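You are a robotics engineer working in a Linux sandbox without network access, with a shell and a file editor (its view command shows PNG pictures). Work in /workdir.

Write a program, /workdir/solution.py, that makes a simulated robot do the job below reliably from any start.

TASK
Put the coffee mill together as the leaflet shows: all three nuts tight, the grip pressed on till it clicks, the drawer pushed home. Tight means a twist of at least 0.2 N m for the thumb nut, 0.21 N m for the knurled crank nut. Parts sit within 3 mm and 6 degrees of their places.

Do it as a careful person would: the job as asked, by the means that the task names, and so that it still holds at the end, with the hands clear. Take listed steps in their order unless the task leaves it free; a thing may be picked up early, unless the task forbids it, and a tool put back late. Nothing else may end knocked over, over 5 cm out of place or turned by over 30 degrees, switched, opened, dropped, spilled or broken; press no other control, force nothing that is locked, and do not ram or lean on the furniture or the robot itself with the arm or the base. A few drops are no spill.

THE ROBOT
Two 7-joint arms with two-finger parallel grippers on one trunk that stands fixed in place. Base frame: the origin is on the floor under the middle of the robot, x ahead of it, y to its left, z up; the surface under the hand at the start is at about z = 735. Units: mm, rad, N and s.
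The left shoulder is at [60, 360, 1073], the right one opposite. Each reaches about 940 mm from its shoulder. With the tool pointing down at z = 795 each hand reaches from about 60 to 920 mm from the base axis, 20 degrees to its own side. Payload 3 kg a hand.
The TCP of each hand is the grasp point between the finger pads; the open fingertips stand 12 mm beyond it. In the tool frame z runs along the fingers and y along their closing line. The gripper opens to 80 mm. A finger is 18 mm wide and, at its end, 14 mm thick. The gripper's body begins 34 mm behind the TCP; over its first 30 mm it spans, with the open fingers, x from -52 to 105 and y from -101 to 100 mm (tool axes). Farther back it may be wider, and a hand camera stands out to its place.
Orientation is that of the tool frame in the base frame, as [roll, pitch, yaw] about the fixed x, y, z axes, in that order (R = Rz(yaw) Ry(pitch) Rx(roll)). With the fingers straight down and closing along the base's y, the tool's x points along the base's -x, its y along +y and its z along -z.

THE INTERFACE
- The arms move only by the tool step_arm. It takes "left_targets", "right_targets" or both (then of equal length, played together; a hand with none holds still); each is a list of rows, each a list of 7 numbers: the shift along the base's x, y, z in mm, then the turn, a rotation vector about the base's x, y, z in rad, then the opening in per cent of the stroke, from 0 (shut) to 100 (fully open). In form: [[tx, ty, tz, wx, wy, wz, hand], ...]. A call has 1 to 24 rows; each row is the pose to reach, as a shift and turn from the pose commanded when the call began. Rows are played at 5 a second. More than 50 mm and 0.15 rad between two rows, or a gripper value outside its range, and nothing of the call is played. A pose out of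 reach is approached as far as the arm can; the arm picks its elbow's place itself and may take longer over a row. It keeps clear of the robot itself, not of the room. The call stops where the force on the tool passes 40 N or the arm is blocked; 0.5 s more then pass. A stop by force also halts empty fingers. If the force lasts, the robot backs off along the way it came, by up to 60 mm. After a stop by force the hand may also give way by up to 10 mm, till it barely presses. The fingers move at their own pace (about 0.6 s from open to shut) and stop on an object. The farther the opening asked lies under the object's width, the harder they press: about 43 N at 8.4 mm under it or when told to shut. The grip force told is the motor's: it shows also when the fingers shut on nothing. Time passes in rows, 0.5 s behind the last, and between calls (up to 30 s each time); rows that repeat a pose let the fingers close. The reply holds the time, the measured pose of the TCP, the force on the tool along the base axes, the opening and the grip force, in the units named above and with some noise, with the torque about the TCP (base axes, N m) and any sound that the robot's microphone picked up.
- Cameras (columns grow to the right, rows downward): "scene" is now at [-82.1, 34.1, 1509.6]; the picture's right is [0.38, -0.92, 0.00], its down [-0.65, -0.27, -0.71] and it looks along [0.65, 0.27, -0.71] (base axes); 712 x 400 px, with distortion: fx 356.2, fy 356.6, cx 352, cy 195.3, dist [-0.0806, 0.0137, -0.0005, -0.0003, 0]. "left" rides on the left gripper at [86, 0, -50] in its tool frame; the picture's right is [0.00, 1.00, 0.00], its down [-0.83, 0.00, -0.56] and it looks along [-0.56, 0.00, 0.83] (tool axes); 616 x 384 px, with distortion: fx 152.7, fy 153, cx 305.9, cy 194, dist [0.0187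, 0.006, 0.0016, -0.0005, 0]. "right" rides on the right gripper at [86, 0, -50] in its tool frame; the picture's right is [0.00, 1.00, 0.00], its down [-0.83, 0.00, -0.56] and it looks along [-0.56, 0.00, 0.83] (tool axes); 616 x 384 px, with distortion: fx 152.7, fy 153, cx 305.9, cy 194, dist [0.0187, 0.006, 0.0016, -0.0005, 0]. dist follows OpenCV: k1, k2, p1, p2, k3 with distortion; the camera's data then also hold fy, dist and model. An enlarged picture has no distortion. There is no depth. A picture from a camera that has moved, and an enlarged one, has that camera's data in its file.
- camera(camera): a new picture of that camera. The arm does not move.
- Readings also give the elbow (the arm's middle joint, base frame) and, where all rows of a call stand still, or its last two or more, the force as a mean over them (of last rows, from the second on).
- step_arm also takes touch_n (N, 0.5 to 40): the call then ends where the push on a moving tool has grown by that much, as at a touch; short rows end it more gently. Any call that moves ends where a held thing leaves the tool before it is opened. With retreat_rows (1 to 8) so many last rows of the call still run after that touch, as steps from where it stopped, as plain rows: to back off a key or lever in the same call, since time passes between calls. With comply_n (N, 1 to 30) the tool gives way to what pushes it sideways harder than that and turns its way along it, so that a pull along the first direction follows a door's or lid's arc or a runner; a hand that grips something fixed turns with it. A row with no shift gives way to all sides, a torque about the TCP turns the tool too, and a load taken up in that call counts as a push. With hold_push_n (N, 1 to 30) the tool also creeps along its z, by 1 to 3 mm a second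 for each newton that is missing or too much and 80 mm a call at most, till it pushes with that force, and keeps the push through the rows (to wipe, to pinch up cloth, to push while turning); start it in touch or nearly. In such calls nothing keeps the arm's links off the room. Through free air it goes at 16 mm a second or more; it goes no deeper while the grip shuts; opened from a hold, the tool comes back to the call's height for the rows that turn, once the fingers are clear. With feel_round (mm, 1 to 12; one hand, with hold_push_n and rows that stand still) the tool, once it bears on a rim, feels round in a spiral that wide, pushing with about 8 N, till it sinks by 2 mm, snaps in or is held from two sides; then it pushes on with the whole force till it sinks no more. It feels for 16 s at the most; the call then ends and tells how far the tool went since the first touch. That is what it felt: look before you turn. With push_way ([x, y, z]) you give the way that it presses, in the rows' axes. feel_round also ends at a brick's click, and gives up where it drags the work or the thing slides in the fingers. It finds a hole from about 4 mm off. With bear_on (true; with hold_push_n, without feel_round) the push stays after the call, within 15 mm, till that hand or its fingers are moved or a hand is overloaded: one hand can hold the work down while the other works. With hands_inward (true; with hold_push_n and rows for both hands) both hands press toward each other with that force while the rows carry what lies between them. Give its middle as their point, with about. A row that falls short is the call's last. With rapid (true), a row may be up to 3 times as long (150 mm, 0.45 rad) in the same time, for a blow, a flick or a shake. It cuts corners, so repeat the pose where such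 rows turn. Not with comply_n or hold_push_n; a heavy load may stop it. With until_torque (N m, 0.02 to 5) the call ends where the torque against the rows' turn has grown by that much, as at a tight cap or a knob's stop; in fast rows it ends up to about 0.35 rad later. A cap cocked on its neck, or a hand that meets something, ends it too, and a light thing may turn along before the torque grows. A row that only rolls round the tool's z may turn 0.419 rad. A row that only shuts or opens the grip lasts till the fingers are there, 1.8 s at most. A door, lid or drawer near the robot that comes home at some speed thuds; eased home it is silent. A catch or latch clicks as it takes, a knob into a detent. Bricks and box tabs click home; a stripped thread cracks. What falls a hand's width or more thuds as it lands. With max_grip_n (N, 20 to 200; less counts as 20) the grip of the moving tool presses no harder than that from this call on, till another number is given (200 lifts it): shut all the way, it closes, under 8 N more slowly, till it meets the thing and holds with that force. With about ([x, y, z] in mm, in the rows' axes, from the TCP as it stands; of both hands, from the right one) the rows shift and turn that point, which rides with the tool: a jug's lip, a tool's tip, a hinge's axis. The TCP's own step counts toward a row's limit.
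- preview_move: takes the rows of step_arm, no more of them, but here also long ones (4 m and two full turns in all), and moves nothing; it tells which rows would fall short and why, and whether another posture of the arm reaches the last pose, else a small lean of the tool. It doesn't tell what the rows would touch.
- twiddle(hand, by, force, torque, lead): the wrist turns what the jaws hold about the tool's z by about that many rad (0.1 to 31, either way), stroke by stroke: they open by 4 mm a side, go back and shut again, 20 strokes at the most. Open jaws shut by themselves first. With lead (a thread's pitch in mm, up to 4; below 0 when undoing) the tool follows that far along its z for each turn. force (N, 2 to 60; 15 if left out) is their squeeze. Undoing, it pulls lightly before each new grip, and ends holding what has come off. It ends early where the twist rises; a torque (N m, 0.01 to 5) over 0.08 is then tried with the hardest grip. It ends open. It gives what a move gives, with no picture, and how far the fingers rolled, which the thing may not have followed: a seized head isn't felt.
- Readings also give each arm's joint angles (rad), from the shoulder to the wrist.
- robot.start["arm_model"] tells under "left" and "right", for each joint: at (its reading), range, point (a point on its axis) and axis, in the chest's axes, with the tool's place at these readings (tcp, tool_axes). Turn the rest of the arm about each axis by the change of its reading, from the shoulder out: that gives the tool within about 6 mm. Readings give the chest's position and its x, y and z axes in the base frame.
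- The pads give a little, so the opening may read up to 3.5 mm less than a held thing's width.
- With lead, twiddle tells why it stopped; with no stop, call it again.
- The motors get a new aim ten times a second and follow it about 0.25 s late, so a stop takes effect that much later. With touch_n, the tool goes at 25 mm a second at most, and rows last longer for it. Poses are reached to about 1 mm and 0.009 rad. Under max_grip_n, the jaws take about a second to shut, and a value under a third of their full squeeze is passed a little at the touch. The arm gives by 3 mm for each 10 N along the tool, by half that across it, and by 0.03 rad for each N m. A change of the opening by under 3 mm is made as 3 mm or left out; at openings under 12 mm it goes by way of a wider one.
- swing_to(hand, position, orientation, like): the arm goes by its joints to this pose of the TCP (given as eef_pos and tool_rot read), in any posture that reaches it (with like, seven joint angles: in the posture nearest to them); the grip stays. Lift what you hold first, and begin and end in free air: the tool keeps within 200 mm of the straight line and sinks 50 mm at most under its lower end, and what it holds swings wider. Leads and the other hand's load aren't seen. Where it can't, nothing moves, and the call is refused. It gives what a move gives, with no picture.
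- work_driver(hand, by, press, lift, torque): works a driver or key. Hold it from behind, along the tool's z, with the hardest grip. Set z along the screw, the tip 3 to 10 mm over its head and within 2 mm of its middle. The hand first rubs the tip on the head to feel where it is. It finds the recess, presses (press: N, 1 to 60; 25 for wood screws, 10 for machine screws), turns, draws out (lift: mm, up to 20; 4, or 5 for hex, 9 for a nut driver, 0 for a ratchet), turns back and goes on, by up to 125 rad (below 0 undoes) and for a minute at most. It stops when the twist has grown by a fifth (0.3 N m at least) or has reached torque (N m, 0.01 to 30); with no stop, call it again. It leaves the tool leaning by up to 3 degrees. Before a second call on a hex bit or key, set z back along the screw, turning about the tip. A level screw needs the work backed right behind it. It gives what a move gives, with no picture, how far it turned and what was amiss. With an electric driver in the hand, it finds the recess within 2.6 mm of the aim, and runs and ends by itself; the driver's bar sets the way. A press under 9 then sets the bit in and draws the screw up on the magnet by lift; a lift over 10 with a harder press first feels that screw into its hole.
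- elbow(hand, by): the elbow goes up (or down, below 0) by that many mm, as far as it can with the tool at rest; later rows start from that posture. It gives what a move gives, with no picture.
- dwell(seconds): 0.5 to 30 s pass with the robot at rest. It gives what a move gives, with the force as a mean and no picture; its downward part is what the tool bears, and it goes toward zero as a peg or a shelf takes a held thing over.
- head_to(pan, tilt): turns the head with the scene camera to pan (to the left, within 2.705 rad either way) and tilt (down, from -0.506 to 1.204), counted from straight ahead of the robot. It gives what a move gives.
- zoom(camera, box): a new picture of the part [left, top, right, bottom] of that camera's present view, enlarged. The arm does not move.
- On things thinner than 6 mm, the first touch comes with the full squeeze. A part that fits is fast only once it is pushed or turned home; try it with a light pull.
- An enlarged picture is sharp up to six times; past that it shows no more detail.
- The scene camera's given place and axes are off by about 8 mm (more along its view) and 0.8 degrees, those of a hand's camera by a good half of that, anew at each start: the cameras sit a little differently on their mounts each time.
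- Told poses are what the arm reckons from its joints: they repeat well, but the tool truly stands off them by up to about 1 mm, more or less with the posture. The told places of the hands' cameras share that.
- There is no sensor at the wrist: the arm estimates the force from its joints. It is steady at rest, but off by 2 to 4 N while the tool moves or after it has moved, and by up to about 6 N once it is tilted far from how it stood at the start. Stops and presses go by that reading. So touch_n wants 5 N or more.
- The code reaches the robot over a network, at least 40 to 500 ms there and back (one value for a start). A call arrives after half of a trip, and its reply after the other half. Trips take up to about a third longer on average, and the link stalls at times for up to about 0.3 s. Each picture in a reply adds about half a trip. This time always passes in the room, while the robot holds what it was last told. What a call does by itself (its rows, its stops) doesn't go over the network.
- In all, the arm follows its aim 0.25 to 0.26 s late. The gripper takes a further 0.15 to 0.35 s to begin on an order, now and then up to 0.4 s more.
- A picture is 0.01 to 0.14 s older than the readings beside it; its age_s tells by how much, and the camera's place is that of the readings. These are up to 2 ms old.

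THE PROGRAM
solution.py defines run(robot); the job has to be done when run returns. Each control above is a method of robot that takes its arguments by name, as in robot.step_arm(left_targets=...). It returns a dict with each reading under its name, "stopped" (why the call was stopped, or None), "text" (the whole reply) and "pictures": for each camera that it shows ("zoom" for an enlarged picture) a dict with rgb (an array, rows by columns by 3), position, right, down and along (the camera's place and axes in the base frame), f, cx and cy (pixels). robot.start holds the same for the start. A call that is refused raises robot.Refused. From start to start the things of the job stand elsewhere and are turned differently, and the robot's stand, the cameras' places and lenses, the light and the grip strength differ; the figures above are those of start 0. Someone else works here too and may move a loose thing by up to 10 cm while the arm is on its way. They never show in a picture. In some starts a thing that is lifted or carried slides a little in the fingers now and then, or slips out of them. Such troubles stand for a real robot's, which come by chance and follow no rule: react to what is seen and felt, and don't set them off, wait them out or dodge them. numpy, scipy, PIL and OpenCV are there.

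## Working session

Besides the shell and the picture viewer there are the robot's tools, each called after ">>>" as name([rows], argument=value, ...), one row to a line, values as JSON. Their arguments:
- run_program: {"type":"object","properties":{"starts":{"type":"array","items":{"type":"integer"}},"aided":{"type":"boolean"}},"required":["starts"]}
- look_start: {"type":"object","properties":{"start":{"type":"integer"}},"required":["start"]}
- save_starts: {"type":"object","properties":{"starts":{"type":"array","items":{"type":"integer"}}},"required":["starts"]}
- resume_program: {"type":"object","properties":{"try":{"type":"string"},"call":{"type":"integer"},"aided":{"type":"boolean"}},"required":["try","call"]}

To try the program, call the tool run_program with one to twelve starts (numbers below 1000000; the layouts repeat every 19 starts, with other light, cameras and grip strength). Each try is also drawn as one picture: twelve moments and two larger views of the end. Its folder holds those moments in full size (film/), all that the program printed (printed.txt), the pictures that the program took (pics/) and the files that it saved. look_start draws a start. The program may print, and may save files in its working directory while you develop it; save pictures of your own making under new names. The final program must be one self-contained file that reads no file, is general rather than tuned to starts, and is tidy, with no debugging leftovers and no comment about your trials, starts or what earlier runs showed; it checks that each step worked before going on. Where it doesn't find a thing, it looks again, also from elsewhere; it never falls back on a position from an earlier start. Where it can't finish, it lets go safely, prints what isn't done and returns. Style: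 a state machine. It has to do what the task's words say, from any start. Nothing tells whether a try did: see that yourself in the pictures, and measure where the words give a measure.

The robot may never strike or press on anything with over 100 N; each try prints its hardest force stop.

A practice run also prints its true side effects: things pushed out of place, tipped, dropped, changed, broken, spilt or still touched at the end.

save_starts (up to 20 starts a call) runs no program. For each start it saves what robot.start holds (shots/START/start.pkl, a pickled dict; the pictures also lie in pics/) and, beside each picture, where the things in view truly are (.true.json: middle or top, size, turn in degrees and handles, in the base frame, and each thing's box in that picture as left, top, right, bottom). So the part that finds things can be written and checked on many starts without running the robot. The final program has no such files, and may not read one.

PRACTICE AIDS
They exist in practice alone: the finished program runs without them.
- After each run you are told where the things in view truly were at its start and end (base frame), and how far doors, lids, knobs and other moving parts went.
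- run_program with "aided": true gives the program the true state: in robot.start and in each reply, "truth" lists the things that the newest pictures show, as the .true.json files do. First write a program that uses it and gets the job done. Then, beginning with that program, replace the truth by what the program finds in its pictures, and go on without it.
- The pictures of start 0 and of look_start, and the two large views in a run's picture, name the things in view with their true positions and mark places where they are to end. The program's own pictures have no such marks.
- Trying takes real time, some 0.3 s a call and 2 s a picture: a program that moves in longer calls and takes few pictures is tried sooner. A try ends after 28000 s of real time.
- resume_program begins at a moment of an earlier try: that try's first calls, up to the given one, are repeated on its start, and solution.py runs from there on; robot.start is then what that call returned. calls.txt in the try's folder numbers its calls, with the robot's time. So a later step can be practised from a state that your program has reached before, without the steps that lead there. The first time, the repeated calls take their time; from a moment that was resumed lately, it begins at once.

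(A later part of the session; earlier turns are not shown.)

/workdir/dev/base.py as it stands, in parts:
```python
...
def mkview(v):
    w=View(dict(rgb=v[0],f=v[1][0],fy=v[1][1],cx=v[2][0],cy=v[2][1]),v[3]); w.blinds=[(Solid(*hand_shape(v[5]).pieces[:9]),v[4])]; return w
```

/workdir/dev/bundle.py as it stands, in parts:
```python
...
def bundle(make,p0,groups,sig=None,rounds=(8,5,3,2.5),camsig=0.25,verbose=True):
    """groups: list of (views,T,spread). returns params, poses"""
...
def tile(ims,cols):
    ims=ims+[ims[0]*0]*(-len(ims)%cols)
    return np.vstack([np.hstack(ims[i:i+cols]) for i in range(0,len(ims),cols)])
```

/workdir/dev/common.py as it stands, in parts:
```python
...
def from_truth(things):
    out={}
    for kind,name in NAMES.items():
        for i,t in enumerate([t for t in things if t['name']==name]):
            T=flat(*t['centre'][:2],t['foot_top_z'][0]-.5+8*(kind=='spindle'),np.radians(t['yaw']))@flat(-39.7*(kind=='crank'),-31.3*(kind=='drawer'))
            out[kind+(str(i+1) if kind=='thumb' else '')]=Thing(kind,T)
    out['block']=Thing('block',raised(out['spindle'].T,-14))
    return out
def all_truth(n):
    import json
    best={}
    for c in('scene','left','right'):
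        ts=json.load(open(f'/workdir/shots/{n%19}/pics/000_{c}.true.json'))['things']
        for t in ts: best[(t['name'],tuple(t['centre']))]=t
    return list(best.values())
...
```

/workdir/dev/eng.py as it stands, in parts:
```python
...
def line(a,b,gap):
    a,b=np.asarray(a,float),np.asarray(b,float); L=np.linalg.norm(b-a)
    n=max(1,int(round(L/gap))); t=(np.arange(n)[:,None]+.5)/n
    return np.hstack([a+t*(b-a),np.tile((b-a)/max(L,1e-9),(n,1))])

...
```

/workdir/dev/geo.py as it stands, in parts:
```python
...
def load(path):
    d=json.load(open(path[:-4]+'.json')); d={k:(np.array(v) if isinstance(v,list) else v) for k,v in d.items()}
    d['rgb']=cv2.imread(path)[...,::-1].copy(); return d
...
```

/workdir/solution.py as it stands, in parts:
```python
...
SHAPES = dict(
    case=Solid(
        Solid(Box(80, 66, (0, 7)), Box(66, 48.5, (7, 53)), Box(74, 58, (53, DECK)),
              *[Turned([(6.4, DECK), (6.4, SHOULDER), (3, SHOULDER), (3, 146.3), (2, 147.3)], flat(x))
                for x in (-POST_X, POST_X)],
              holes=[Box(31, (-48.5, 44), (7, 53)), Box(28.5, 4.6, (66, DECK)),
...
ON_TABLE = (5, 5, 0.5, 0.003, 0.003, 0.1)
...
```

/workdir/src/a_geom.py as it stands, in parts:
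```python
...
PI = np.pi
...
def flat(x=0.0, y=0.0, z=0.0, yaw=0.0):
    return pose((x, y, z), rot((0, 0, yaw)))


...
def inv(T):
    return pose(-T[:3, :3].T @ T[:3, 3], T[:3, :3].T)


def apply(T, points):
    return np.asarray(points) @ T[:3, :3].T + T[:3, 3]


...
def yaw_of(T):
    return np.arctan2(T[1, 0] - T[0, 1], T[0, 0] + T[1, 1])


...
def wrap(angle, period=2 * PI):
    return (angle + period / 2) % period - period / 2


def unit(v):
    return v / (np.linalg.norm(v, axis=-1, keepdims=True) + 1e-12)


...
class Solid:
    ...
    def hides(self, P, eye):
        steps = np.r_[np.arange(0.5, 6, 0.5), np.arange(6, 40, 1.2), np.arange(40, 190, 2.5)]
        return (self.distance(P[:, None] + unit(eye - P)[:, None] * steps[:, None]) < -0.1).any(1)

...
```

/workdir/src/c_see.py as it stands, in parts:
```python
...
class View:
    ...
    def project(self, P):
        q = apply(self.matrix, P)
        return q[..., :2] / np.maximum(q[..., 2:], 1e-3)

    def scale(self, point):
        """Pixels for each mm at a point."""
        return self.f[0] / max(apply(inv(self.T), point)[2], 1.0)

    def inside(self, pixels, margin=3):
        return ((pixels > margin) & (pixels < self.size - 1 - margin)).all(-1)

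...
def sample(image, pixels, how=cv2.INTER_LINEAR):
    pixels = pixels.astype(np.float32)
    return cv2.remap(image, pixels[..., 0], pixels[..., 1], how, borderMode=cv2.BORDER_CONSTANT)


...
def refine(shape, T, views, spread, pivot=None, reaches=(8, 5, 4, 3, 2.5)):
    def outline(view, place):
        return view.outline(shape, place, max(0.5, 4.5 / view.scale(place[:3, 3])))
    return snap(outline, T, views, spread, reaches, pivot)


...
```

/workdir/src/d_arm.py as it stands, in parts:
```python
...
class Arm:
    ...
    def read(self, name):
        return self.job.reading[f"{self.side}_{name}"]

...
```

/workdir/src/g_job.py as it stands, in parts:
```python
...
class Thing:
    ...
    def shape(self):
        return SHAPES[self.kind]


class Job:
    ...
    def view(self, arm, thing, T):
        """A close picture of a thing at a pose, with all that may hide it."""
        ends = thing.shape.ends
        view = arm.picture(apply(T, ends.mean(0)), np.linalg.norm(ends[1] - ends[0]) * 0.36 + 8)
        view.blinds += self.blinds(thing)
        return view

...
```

View /tmp/m.png

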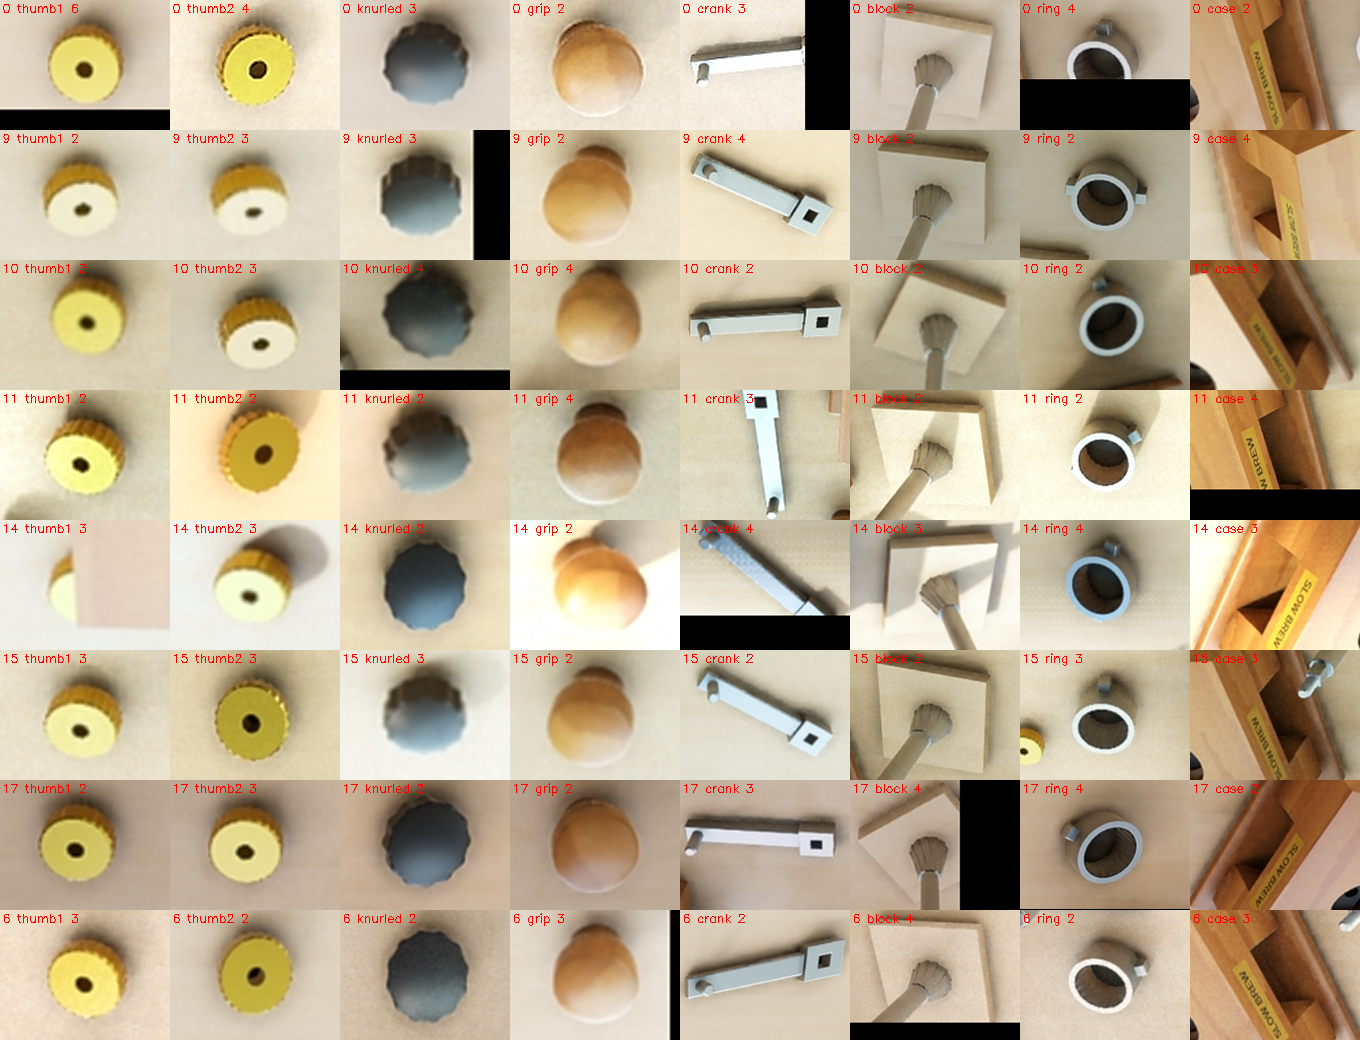

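```bash
cd /workdir && cat > /tmp/t.py <<'E'
exec(open('/workdir/dev/bundle.py').read())
import glob
def tint(shape,T,view):
    on=view.project(apply(T,shape.skin*0.85+0.15*shape.ends.mean(0)))
    a=np.arange(40)*PI/20
    off=view.project(apply(T,np.c_[np.cos(a),np.sin(a),0*a]*(shape.ends[1,0]+25)))
    if view.inside(on).mean()<.8: return None
    c=[np.median(sample(view.image,p[view.inside(p)][None])[0],0) for p in(on,off)]
    return np.log((c[0]+10)/(c[1]+10))
F={}; ims=[]
for n in range(19):
    mid,views,back,c=pickle.load(open(glob.glob(f'/workdir/runs/0[12][90]_start{n}/survey.pkl')[0],'rb'))
    vs=[mkview(v) for v in views]; tr=from_truth(all_truth(n))
    for k in('thumb1','thumb2','knurled','grip','ring'):
        t=tr[k]
        cs=[c for v in vs if not SHAPES['case'].hides(apply(inv(tr['case'].T),apply(t.T,[(0,0,10)])),apply(inv(tr['case'].T),v.T[:3,3]))[0] and (c:=tint(t.shape,t.T,v)) is not None]
        if cs: F.setdefault(t.kind,[]).append(np.mean(cs,0))
    if n in(0,8,11,14):
        T=pickle.load(open(f'dev/found{n}.pkl','rb'))[0]['case1']
        if abs(wrap(yaw_of(T)-yaw_of(tr['case'].T)))>1: T=T@flat(yaw=PI)
        P=apply(T,(0,-48,40)); v=min([v for v in vs+[mkview(b) for b in back] if v.inside(v.project(P),40)],key=lambda v:unit(v.T[:3,3]-P)@T[:3,1]-v.scale(P)*.3)
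        T,q=refine(SHAPES['case'],T,[v],ON_TABLE)
        for y in(-58,-48.5):
            u,w=np.meshgrid(np.arange(-90,90,.5),np.arange(95,-15,-.5))
            im=sample(v.rgb,v.project(apply(T,np.dstack([u,0*u+y,w]))))[...,::-1].copy()
            for x in range(-80,81,20): cv2.line(im,((x+90)*2,0),((x+90)*2,8+6*(x==0)),(0,0,255))
            for z in range(0,91,10): cv2.line(im,(0,(95-z)*2),(8+8*(z%50==0),(95-z)*2),(0,0,255))
            ims.append(im)
cv2.imwrite('/tmp/m.png',tile(ims,4))
for k,f in F.items():
    f=np.array(f); g=np.c_[f.mean(1),f[:,0]-f[:,1],f[:,1]-f[:,2]]; print(k,len(f),'light,red,yellow min',g.min(0),'mean',g.mean(0),'max',g.max(0))
E
python3 /tmp/t.py
```

```text
thumb 38 light,red,yellow min [-0.78 -0.04  0.11] mean [-0.31  0.04  0.61] max [0.02 0.15 1.11]
knurled 19 light,red,yellow min [-1.29 -0.16 -0.17] mean [-1.02 -0.06 -0.07] max [-0.56  0.03  0.08]
grip 19 light,red,yellow min [-0.68  0.14  0.31] mean [-0.48  0.24  0.39] max [-0.27  0.35  0.52]
ring 19 light,red,yellow min [-1.21 -0.04 -0.02] mean [-0.86  0.05  0.08] max [-0.71  0.15  0.2 ]
```

View /tmp/m.png

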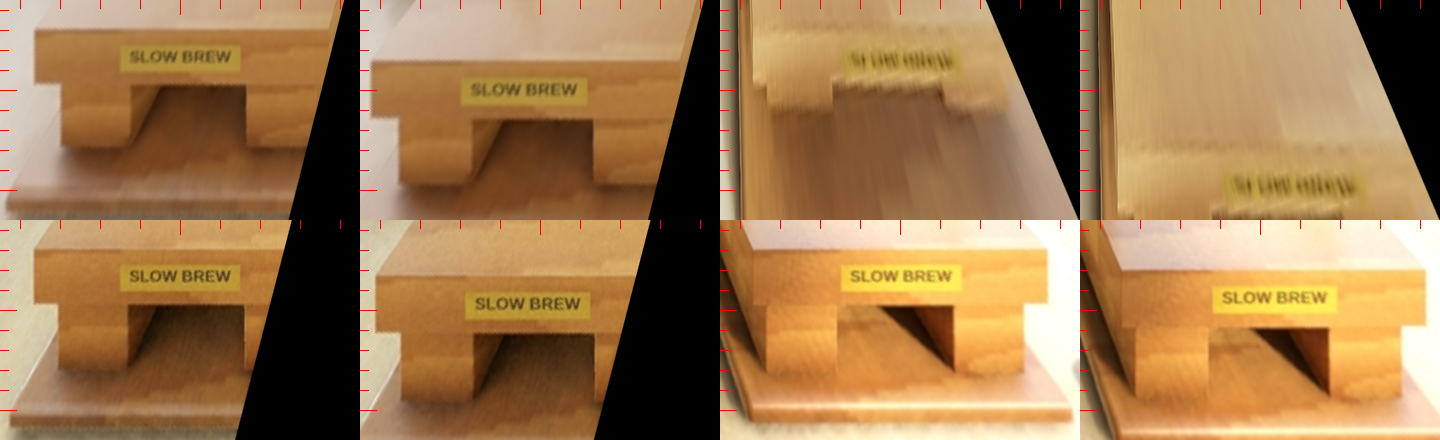

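```bash
cd /workdir && wc -l src/*.py dev/*.py && cat mk.sh log.sh
```

```text
  187 src/a_geom.py
   76 src/b_parts.py
  164 src/c_see.py
  107 src/c_zfind.py
  149 src/d_arm.py
   54 src/e_plan.py
  203 src/g_job.py
   24 dev/base.py
   39 dev/bundle.py
   84 dev/common.py
   25 dev/e1.py
   40 dev/e2.py
   39 dev/e3.py
   36 dev/e4.py
   13 dev/e5.py
   18 dev/e6.py
   18 dev/e7.py
   18 dev/e8.py
   18 dev/e9.py
  107 dev/eng.py
   80 dev/fitdims.py
   16 dev/geo.py
   10 dev/grid.py
   55 dev/lib0.py
   47 dev/meas.py
   20 dev/s1.py
   27 dev/t_find.py
   32 dev/tri.py
 1706 total
#!/bin/bash
cd /workdir; cat src/*.py dev/common.py $1 > solution.py; python3 -m py_compile solution.py
#!/bin/bash
cd /workdir; d=$(ls -d runs/* | tail -1); [ -n "$2" ] && d=$(ls -d runs/$2*); echo $d; grep -vE "${1:-XXXX}" $d/printed.txt | sed 's/ | moved.*//; s/the commanded pose is now the measured one//' | cut -c1-200
```

```bash
cd /workdir && cat src/a_geom.py src/b_parts.py
```

```text
from functools import cached_property

import numpy as np
import cv2
from scipy.spatial.transform import Rotation

PI = np.pi


# ---------------------------------------------------------------- poses

def rot(vector):
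    return Rotation.from_rotvec(vector).as_matrix()


def rotvec(matrix):
    return Rotation.from_matrix(matrix).as_rotvec()


def pose(place=(0, 0, 0), turn=None):
    T = np.eye(4)
    T[:3, 3] = place
    if turn is not None:
        T[:3, :3] = turn
    return T


def flat(x=0.0, y=0.0, z=0.0, yaw=0.0):
    return pose((x, y, z), rot((0, 0, yaw)))


def nudge(change):
    return pose(change[:3], rot(change[3:]))


def inv(T):
    return pose(-T[:3, :3].T @ T[:3, 3], T[:3, :3].T)


def apply(T, points):
    return np.asarray(points) @ T[:3, :3].T + T[:3, 3]


def raised(T, height):
    return flat(z=height) @ T


def yaw_of(T):
    return np.arctan2(T[1, 0] - T[0, 1], T[0, 0] + T[1, 1])


def tilt_of(T):
    return np.arccos(np.clip(T[2, 2], -1, 1))


def wrap(angle, period=2 * PI):
    return (angle + period / 2) % period - period / 2


def unit(v):
    return v / (np.linalg.norm(v, axis=-1, keepdims=True) + 1e-12)


DOWN = pose(turn=np.diag([-1.0, 1.0, -1.0]))


# ---------------------------------------------------------------- solids

def segment(a, b, gap):
    """Points along a straight edge, each with the edge's direction."""
    a, b = np.asarray(a, float), np.asarray(b, float)
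    n = max(1, round(np.linalg.norm(b - a) / gap))
    along = (np.arange(n)[:, None] + 0.5) / n
    return np.hstack([a + along * (b - a), np.tile(unit(b - a), (n, 1))])


def carry(T, edges):
    return np.hstack([apply(T, edges[:, :3]), edges[:, 3:6] @ T[:3, :3].T])


class Box:
    """A box; a single number for an axis stands for plus and minus that."""

    def __init__(self, x, y, z):
        self.ends = np.array([(-a, a) if np.isscalar(a) else a for a in (x, y, z)], float).T

    def distance(self, P):
        d = np.maximum(self.ends[0] - P, P - self.ends[1])
        return np.maximum(np.maximum(d[..., 0], d[..., 1]), d[..., 2])

    def edges(self, eye, gap):
        found = []
        for k in range(3):
            for i, j in ((0, 0), (0, 1), (1, 0), (1, 1)):
                ends = self.ends.copy()
                ends[:, k - 1], ends[:, k - 2] = ends[i, k - 1], ends[j, k - 2]
                found.append(segment(*ends, gap))
        return np.vstack(found)


class Turned:
    """A solid of revolution from (radius, height) corners; `smooth` lists the rounded ones."""

    def __init__(self, corners, at=np.eye(4), smooth=()):
        self.r, self.z = np.array(corners, float).T
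        self.at, self.back, self.smooth = at, inv(at), smooth
        wide = self.r.max()
        self.ends = np.sort(apply(at, [(-wide, -wide, self.z[0]), (wide, wide, self.z[-1])]), 0)

    def distance(self, P):
        P = apply(self.back, P)
        z = P[..., 2]
        radius = np.interp(z, self.z + 1e-6 * np.arange(len(self.z)), self.r)
        return np.maximum(np.hypot(P[..., 0], P[..., 1]) - radius,
                          np.maximum(self.z[0] - z, z - self.z[-1]))

    def edges(self, eye, gap):
        eye = apply(self.back, eye)
        far, side = max(np.hypot(eye[0], eye[1]), 1e-6), np.arctan2(eye[1], eye[0])
        r, z = np.r_[0, self.r, 0], np.r_[self.z[0], self.z, self.z[-1]]
        outward, upward = np.diff(z), -np.diff(r)
        found = []
        for i in range(1, len(r) - 1):
            n = max(10, int(2 * PI * r[i] / gap))
            a = (np.arange(n) + 0.5) * 2 * PI / n
            if i - 1 in self.smooth:
                facing = [outward[k] * (far * np.cos(a - side) - r[i]) + upward[k] * (eye[2] - z[i]) > 0
                          for k in (i - 1, i)]
                a = a[facing[0] != facing[1]]
            c, s = np.cos(a), np.sin(a)
            found.append(np.c_[r[i] * c, r[i] * s, z[i] + 0 * c, -s, c, 0 * c])
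            graze = (r[i] - upward[i] * (eye[2] - z[i]) / outward[i]) / far if outward[i] > 0 else 1
            if abs(graze) < 1:
                for b in (side - np.arccos(graze), side + np.arccos(graze)):
                    found.append(segment(*[(r[j] * np.cos(b), r[j] * np.sin(b), z[j]) for j in (i, i + 1)], gap))
        return carry(self.at, np.vstack(found))


def rod(radius, bottom, top, x=0.0):
    return Turned([(radius, bottom), (radius, top)], flat(x))


class Solid:
    """A union of pieces with holes cut into it."""

    def __init__(self, *pieces, holes=()):
        self.pieces, self.holes = pieces, holes
        corners = np.vstack([piece.ends for piece in pieces])
        self.ends = np.array([corners.min(0), corners.max(0)])

    def distance(self, P):
        d = np.min([piece.distance(P) for piece in self.pieces], 0)
        for hole in self.holes:
            d = np.maximum(d, -hole.distance(P))
        return d

    def edges(self, eye, gap):
        """The creases and outlines that lie on the solid's surface."""
        found = []
        ring = np.arange(8)[:, None] * PI / 4 + 0.1
        for piece in (*self.pieces, *self.holes):
            E = piece.edges(eye, gap)
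            u = unit(np.cross(E[:, 3:], (0.3, 0.5, 0.8)))[:, None]
            v = np.cross(E[:, None, 3:], u)
            inside = (self.distance(E[:, None, :3] + 0.2 * (u * np.cos(ring) + v * np.sin(ring))) < 0).sum(1)
            flush = (inside == 4) & (isinstance(piece, Box) or piece in self.holes)
            found.append(E[(inside > 0) & (inside < 8) & ~flush])
        return np.vstack(found)

    def hides(self, P, eye):
        steps = np.r_[np.arange(0.5, 6, 0.5), np.arange(6, 40, 1.2), np.arange(40, 190, 2.5)]
        return (self.distance(P[:, None] + unit(eye - P)[:, None] * steps[:, None]) < -0.1).any(1)

    def outline(self, eye, gap):
        E = self.edges(eye, gap)
        return E[~self.hides(E[:, :3], eye)]

    @cached_property
    def skin(self):
        """Points all over the surface."""
        gap = max(4, np.ptp(self.ends, axis=0).max() / 40)
        P = np.stack(np.meshgrid(*[np.arange(low - 1, high + gap, gap) for low, high in self.ends.T]), -1).reshape(-1, 3)
        P = P[abs(self.distance(P)) < 0.6 * gap]
        for _ in range(3):
            slope = np.stack([self.distance(P + step) - self.distance(P - step) for step in 0.01 * np.eye(3)], -1)
            P = P - self.distance(P)[:, None] * unit(slope)
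        return P[abs(self.distance(P)) < 0.5]


# ---------------------------------------------------------------- the mill's parts (mm, origin in the foot)

POST_X, DECK, SHOULDER, CRANK_ARM, BLOCK = 60.0, 80.5, 127.5, 81.7, 14.0
SEATS = dict(ring=66.0, spindle=62.0, hopper=DECK, bridge=SHOULDER, thumb=137.5,
             crank=155.5, knurled=167.5, grip=164.5)


class Card(Solid):
    """The leaflet: a tent card that is known by its rim and the lines of its printed grid."""

    SLOPE = np.array([0, 0.438, 0.899])

    def __init__(self):
        super().__init__(*[Box(212, (14 * k, 195 - 4.5 * k), (29 * k, 29 * k + 29)) for k in range(10)])

    def outline(self, eye, gap):
        lines = [((-201, v), (201, v)) for v in (10, 98, 184, 271)] + [((-210, 0), (210, 0))]
        lines += [((u, 10), (u, 271)) for u in (-210, -201, -100.5, 0, 100.5, 201, 210)]
        return np.vstack([segment(*[(u, 0, 0) + v * self.SLOPE for u, v in line], 2 * gap) for line in lines])


SHAPES = dict(
    case=Solid(
        Solid(Box(80, 66, (0, 7)), Box(66, 48.5, (7, 53)), Box(74, 58, (53, DECK)),
              *[Turned([(6.4, DECK), (6.4, SHOULDER), (3, SHOULDER), (3, 146.3), (2, 147.3)], flat(x))
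                for x in (-POST_X, POST_X)],
              holes=[Box(31, (-48.5, 44), (7, 53)), Box(28.5, 4.6, (66, DECK)),
                     Turned([(16.5, 53), (16.5, 66), (21.6, 66), (21.6, DECK)])]),
        Solid(Box(20, 8.4, (54, 62.3)), holes=[rod(4.6, 54, 62.3)])),
    ring=Solid(rod(21, 0, 27), Box(27.6, 3.6, (0, 13)), holes=[Turned([(14.5, 0), (17.2, 27)])]),
    spindle=Solid(Turned([(4, -8), (4, 0), (13.3, 0), (7.1, 27), (6, 27), (6, 93.6)]),
                  Box(3.4, 3.4, (93.6, 105)), Turned([(3, 105), (3, 117.2), (2, 118.2)])),
    leaflet=Card(),
    block=Solid(Box(35, 35, (0, BLOCK))),
    hopper=Solid(Turned([(29.4, 0), (29.4, 2), (24.8, 2), (24.8, 14.7), (37.2, 24), (42.85, 33), (44.85, 45)], smooth=(4, 5)),
                 holes=[Turned([(21.8, 0), (21.8, 15.4), (33.7, 24), (40.1, 33), (42.9, 45)], smooth=(2, 3))]),
    bridge=Solid(Box(71, 10.8, (0, 10)), rod(9.8, 10, 10.4),
                 holes=[rod(6.5, 0, 10.4), rod(4.1, 0, 10, -POST_X), rod(4.1, 0, 10, POST_X)]),
    thumb=Solid(Turned([(7, 0), (7, 5), (13.25, 5), (13.25, 14), (12.3, 15)]), holes=[rod(3.3, 0, 15)]),
    crank=Solid(Box(11, 11, (0, 12)), Box((11, 90.5), 6.5, (0, 9)),
                Turned([(3.9, 9), (3.9, 26), (2.9, 27)], flat(CRANK_ARM)), holes=[Box(4.3, 4.3, (0, 12))]),
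    knurled=Solid(Turned([(14.6, 0), (14.6, 16), (13.7, 17.3), (7, 19.3), (1, 20)], smooth=(3, 4))),
    grip=Solid(Turned([(10.3, 0), (10.3, 8.4), (15.2, 17.6), (15.8, 24.6), (14.7, 29.6), (10.6, 33), (4, 34.3)],
                      smooth=(1, 2, 3, 4, 5, 6))),
    drawer=Solid(Box(28.3, (0, 91.2), (0, 37.5)), Box(33.4, (-8.6, 0), (0, 38)),
                 Turned([(5, 8.6), (5, 15.8), (9.5, 19.8), (9.5, 27.1), (8, 28.6)], pose((0, 0, 20.3), rot((PI / 2, 0, 0)))),
                 holes=[Box(25.1, (3.2, 88), (3.5, 37.5))]))


def hand_shape(opening):
    """The gripper in its tool frame."""
    half = opening / 2
    fingers = [Box(width, sorted((side * (half + near), side * (half + far))), z)
               for side in (-1, 1)
               for width, near, far, z in ((9, 0, 14.5, (-5.5, 12)), (10, 7, 20, (-14, -5.5)),
                                           (10.5, 12, 26.5, (-24, -14)), (10.5, 8, 26.5, (-34, -24)))]
    return Solid(*fingers, Box(21, 102, (-60, -34)), Box(31, 104, (-105, -60)), Box((-52, -21), 16, (-80, -37)),
                 Box((68, 106), 15, (-78, -37)), Box((21, 70), 9, (-105, -62)), Box(46, 104, (-160, -98)))


def pad_edges(opening):
    """The crisp edges of both finger pads that the hand's camera sees."""
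    x, top, mid, groove, deep = 8.8, -5.4, 3.38, 2.19, 1.57
    rim = [(x, 7, top), (x, 0, top), (groove, 0, top), (0, deep, top), (-groove, 0, top), (-x, 0, top), (-x, 7, top)]
    lines = list(zip(rim, rim[1:])) + [
        ((x, deep, mid), (x, 0, mid + groove)), ((x, deep, mid), (x, 0, mid - groove)),
        ((6.89, 0.5, 11.3), (6.89, 8, 11.3)), ((-x, 0, top), (-x, 0, mid - groove)),
        ((x, 9.51, top + 1), (x, 9.51, 9)), ((x, 14.23, top + 1), (x, 14.23, 9))]
    found = []
    for side in (-1, 1):
        for line in lines:
            a, b = (np.array(line) + (0, opening / 2, 0)) * (1, side, 1)
            found.append(segment(a + 0.3 * unit(b - a), b - 0.3 * unit(b - a), 0.5))
    return np.vstack(found)
```

```bash
cd /workdir && cat src/c_see.py src/c_zfind.py
```

```text
# ---------------------------------------------------------------- seeing

class View:
    """A picture with its camera's pose; `blinds` are (solid, pose) pairs that may hide things."""

    def __init__(self, picture, camera=None, blinds=()):
        self.f = np.array([picture["f"], picture.get("fy", picture["f"])])
        self.centre = np.array([picture["cx"], picture["cy"]])
        self.dist = np.array(picture.get("dist", np.zeros(5)), float)
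        self.rgb = picture["rgb"]
        self.size = np.array(self.rgb.shape[1::-1])
        self.T = camera_pose(picture) if camera is None else camera
        self.blinds = list(blinds)
        self.image = cv2.GaussianBlur(self.rgb.astype(np.float32), (0, 0), 0.7)
        self.fields = {}

    @property
    def matrix(self):
        return np.array([(self.f[0], 0, self.centre[0]), (0, self.f[1], self.centre[1]), (0, 0, 1)]) @ inv(self.T)[:3]

    def project(self, P):
        q = apply(self.matrix, P)
        return q[..., :2] / np.maximum(q[..., 2:], 1e-3)

    def scale(self, point):
        """Pixels for each mm at a point."""
        return self.f[0] / max(apply(inv(self.T), point)[2], 1.0)

    def inside(self, pixels, margin=3):
        return ((pixels > margin) & (pixels < self.size - 1 - margin)).all(-1)

    def across(self, edges):
        """Pixels of edge points and the unit normals there."""
        pixels = self.project(edges[:, :3])
        along = unit(self.project(edges[:, :3] + 0.1 * edges[:, 3:]) - pixels)
        return pixels, np.c_[along[:, 1], -along[:, 0]]

    def outline(self, shape, T, gap):
        eye = self.T[:3, 3]
        E = shape.outline(apply(inv(T), eye), gap)
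        P = apply(T, E[:, :3])
        keep = self.inside(self.project(P))
        for solid, place in self.blinds:
            keep[keep] = ~solid.hides(apply(inv(place), P[keep]), apply(inv(place), eye))
        return E[keep]

    def seek(self, pixels, normals, reach):
        """How far along its normal the best image edge lies from each pixel, and its contrast."""
        d = np.arange(-reach - 1, reach + 1.01, 0.5)
        along = np.c_[-normals[:, 1], normals[:, 0]]
        line = (pixels[:, None] + normals[:, None] * d[:, None])
        strip = np.mean([sample(self.image, line + k * along[:, None], cv2.INTER_CUBIC) for k in (-2, 0, 2)], 0)
        slope = np.linalg.norm(strip[:, 2:] - strip[:, :-2], axis=2)
        a, b, c = slope[:, :-2], slope[:, 1:-1], slope[:, 2:]
        peak = (b > a) & (b >= c) & (b > 3)
        offset = d[2:-2] + 0.25 * (a - c) / np.minimum(a - 2 * b + c, -1e-6) * peak
        best = (peak * b / (b + 15) * np.exp(-0.5 * (offset / (0.6 * reach)) ** 2)).argmax(1)
        each = np.arange(len(best))
        return offset[each, best], (b * peak)[each, best]

    def field(self, blur):
        blur = 2.0 ** (round(2 * np.log2(max(blur, 0.7))) / 2)
        if blur not in self.fields:
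            self.fields[blur] = edge_field(self.rgb, blur)
        return self.fields[blur]


def edge_field(image, blur):
    """Edge strength (0 to 1) times the cosine and sine of twice the edge normal's angle."""
    soft = cv2.GaussianBlur(image.astype(np.float32), (0, 0), max(0.7, blur / 2))
    gx, gy = (cv2.Sobel(soft, cv2.CV_32F, *d, scale=max(1, blur / 1.4) / 8) for d in ((1, 0), (0, 1)))
    xx, yy, xy = (gx * gx).sum(2), (gy * gy).sum(2), (gx * gy).sum(2)
    return cv2.GaussianBlur(np.dstack([xx - yy, 2 * xy]) / (xx + yy + 40)[..., None], (0, 0), blur / 2)


def doubled(normals):
    return np.c_[normals[:, 0] ** 2 - normals[:, 1] ** 2, 2 * normals[:, 0] * normals[:, 1]].astype(np.float32)


def camera_pose(picture):
    u, _, v = np.linalg.svd(np.array([picture["right"], picture["down"], picture["along"]]).T)
    return pose(picture["position"], u @ v)


def sample(image, pixels, how=cv2.INTER_LINEAR):
    pixels = pixels.astype(np.float32)
    return cv2.remap(image, pixels[..., 0], pixels[..., 1], how, borderMode=cv2.BORDER_CONSTANT)


def agreement(view, edges, shifts, blur):
    """For each shift of the edges, the sum of their agreement with the picture's edges."""
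    seen = sample(view.field(blur), view.project(edges[None, :, :3] + shifts[:, None]))
    return np.einsum("spk,pk->s", seen, doubled(view.across(edges)[1]))


def snap(outline, T, views, spread, reaches, pivot=None):
    """Moves pose T till the edges from outline(view, T) lie on the pictures' edges.

    `spread` is how far each of the six degrees of freedom may be off, about the frame `pivot`.
    Returns the pose and the share of the edge points that met an edge.
    """
    pivot = T if pivot is None else pivot
    start, back, x = T, inv(pivot), np.zeros(6)
    tiny = np.diag([1e-2] * 3 + [1e-4] * 3)
    prior = np.diag(np.asarray(spread, float) ** -2)

    def placed(change):
        return pivot @ nudge(change) @ back @ start

    for k, reach in enumerate(reaches):
        if k in (0, 2):
            outlines = [outline(view, placed(x)) for view in views]
        rows, gaps, weights = [], [], []
        for view, E in zip(views, outlines):
            if len(E):
                pixels, normals = view.across(carry(placed(x), E))
                offset, contrast = view.seek(pixels, normals, reach)
                rows.append(np.array([((view.project(apply(placed(x + d), E[:, :3])) - pixels) * normals).sum(1) / d.sum()
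                                      for d in tiny]).T)
                gaps.append(offset)
                weights.append(contrast / (contrast + 8))
        if not rows:
            return start, 0.0
        J, gap, weight = np.vstack(rows), np.concatenate(gaps), np.concatenate(weights)
        change = np.zeros(6)
        for soft in np.geomspace(reach, max(0.7, reach / 4), 8):
            w = weight / (1 + ((gap - J @ change) / soft) ** 2) ** 2 / 4
            change = np.linalg.solve(J.T @ (J * w[:, None]) + prior, J.T @ (w * gap) - prior @ x)
        x = x + change
    met = (abs(gap - J @ change) < 1.2) & (weight > 0.35)
    return placed(x), float(met.mean())


def refine(shape, T, views, spread, pivot=None, reaches=(8, 5, 4, 3, 2.5)):
    def outline(view, place):
        return view.outline(shape, place, max(0.5, 4.5 / view.scale(place[:3, 3])))
    return snap(outline, T, views, spread, reaches, pivot)


def search(shape, T, views, axes, span, grain, turns=(np.eye(4),)):
    """For each pose turn @ T its best shift by up to `span` along two axes; the best come first."""
    steps = np.arange(-span, span + grain / 2, grain)
    shifts = np.stack(np.meshgrid(steps, steps), -1).reshape(-1, 2) @ np.asarray(axes, float)
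    found = []
    for turn in turns:
        place, total, count = turn @ T, np.zeros(len(shifts)), 0
        for view in views:
            E = carry(place, view.outline(shape, place, 2.5 * grain))
            if len(E):
                total += agreement(view, E, shifts, grain * view.scale(place[:3, 3]))
                count += len(E)
        found.append((total.max() / (count + 5), pose(shifts[total.argmax()]) @ place))
    return [place for _, place in sorted(found, key=lambda pair: -pair[0])]


def best_fit(shape, starts, views, spread, pivot=None):
    return max((refine(shape, T, views, spread, pivot) for T in starts), key=lambda fit: fit[1])


def about(T, vector):
    """A turn by a rotation vector given in frame T, about its origin."""
    return T @ pose(turn=rot(vector)) @ inv(T)


# ---------------------------------------------------------------- finding things on the table

LEVELS = dict(leaflet=(0, 88), case=(DECK,), drawer=(37.5,), hopper=(45,), bridge=(10,), block=(BLOCK,),
              crank=(10,), ring=(27,), thumb=(BLOCK,), grip=(24.6,), knurled=(16,))
PERIODS = dict(leaflet=2 * PI, case=PI, drawer=2 * PI, bridge=PI, block=PI / 2, crank=2 * PI)
ON_TABLE = (5, 5, 0.5, 0.003, 0.003, 0.1)
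XY = np.eye(3)[:2]


class Chart:
    """Pictures laid together on level planes over a rectangle of the table."""

    CELL = 2.0

    def __init__(self, views, low, high, table):
        self.views, self.fields = views, {}
        self.cells = np.dstack(np.meshgrid(*[np.arange(a, b, self.CELL) for a, b in zip(low, high)], [table]))
        self.allowed = np.ones(self.cells.shape[:2], bool)

    def table_top(self):
        """The corners of the largest plain area, which is the table's top."""
        seen = np.any([view.inside(view.project(self.cells), 12) for view in self.views], 0)
        plain = (np.linalg.norm(self.field(0), axis=2) < 0.35) & seen
        _, labels, sizes, _ = cv2.connectedComponentsWithStats(cv2.erode(plain.astype(np.uint8), np.ones((5, 5))))
        return cv2.convexHull(self.cells[labels == 1 + sizes[1:, -1].argmax()][:, :2].astype(np.float32))[:, 0]

    def field(self, level):
        if level not in self.fields:
            size = 2 * np.array(self.cells.shape[1::-1])
            total, count = np.zeros((*size[::-1], 2), np.float32), np.full((*size[::-1], 1), 1e-3, np.float32)
            corner = self.cells[0, 0] + (-self.CELL / 4, -self.CELL / 4, level)
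            plane = np.array([(self.CELL / 2, 0, 0, 0), (0, self.CELL / 2, 0, 0), (*corner, 1)]).T
            for view in self.views:
                image = np.dstack([view.rgb, np.ones(view.rgb.shape[:2], np.uint8)])
                image = cv2.warpPerspective(image, view.matrix @ plane, size, flags=cv2.INTER_LINEAR | cv2.WARP_INVERSE_MAP)
                seen = cv2.erode(image[..., 3], np.ones((9, 9)))
                x, y, w, h = cv2.boundingRect(seen)
                part = np.s_[y:y + h, x:x + w]
                if w:
                    total[part] += edge_field(image[part][..., :3], 1.4) * seen[part][..., None]
                    count[part] += seen[part][..., None]
            self.fields[level] = cv2.resize(cv2.GaussianBlur(total / count, (0, 0), 1.2), size // 2, interpolation=cv2.INTER_AREA)
        return self.fields[level]

    def match(self, edges, level):
        """For each cell, how well the edges at one level of a part that stands there agree with the pictures."""
        edges = edges[abs(edges[:, 2] - level) < 2.3]
        spots = np.round(edges[:, :2] / self.CELL).astype(int)
        half = abs(spots).max(0)
        stencil = np.zeros((*(2 * half[::-1] + 1), 2), np.float32)
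        np.add.at(stencil, tuple((spots + half).T[::-1]), -doubled(edges[:, 3:5]) / len(edges))
        return sum(cv2.filter2D(self.field(level)[..., k], -1, stencil[..., k], borderType=cv2.BORDER_CONSTANT) for k in (0, 1))

    def guesses(self, kind, others, count):
        """The likeliest poses of a part, away from the other things."""
        shape = SHAPES[kind]
        edges = shape.outline(np.array([0, 0, 1e4]), 1.0)
        edges = edges[abs(edges[:, 5]) < 0.1]
        yaws = np.arange(0, PERIODS.get(kind, 1e-3), 3.6 / abs(shape.ends[:, :2]).max())
        best, turn = np.zeros((2, *self.allowed.shape))
        for yaw in yaws[np.sin(yaws) < -0.6] if kind == "leaflet" else yaws:
            score = np.prod([self.match(carry(flat(yaw=yaw), edges), level).clip(0) for level in LEVELS[kind]], 0)
            turn, best = np.where(score > best, yaw, turn), np.maximum(best, score)
        best[~self.allowed] = -1
        for other in others:
            footprint = Box(*other.shape.ends.T[:2], 1e4) if other.kind in PERIODS else rod(other.shape.ends[1, 0], -1e4, 1e4)
            best[footprint.distance(apply(inv(other.T), self.cells)) < 6] = -1
        found = []
        for _ in range(count):
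            at = np.unravel_index(best.argmax(), best.shape)
            found.append(flat(*self.cells[at], turn[at]))
            best[np.linalg.norm(self.cells - self.cells[at], axis=2) < 6 + 0.6 * shape.ends[1, 0]] = -1
        return found

    def find(self, kind, others, count=3):
        """Fits of a part at its likeliest places, as (score, pose), the best first."""
        shape, fits = SHAPES[kind], []
        for T in self.guesses(kind, others, count):
            corners = apply(T, [(x, y, 0) for x in shape.ends[:, 0] for y in shape.ends[:, 1]] + [(0, 0, 0)])
            views = [view for view in self.views if view.inside(view.project(corners)).any()]
            if kind == "leaflet":
                T = search(shape, T, views, T[:3, :2].T * [[1], [0.1]], 70, 3)[0]
            turns = [about(T, (0, 0, a)) for a in np.arange(0, PI, 0.13)] if kind == "ring" else [np.eye(4)]
            T, share = refine(shape, search(shape, T, views, XY, 3, 1, turns)[0], views, ON_TABLE, reaches=(4, 3, 2.5))
            fits.append((likeness(shape, T, views), T))
        return sorted(fits, key=lambda fit: -fit[0])


def likeness(shape, T, views, region=None):
    """The mean agreement of a part's outline, or of what lies in a region of it, with the pictures' edges."""
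    total, count = 0, 10
    for view in views:
        E = view.outline(shape, T, 2.0)
        E = E if region is None else E[region.distance(E[:, :3]) < 0]
        if len(E):
            total, count = total + agreement(view, carry(T, E), np.zeros((1, 3)), 1)[0], count + len(E)
    return total / count


def inside_by(corners, P):
    """How far points lie inside a convex polygon."""
    along = unit(np.roll(corners, -1, 0) - corners)
    inward = np.c_[-along[:, 1], along[:, 0]]
    inward *= np.sign(((corners.mean(0) - corners) * inward).sum(1))[:, None]
    return (P[..., :2] @ inward.T - (corners * inward).sum(1)).min(-1)
```

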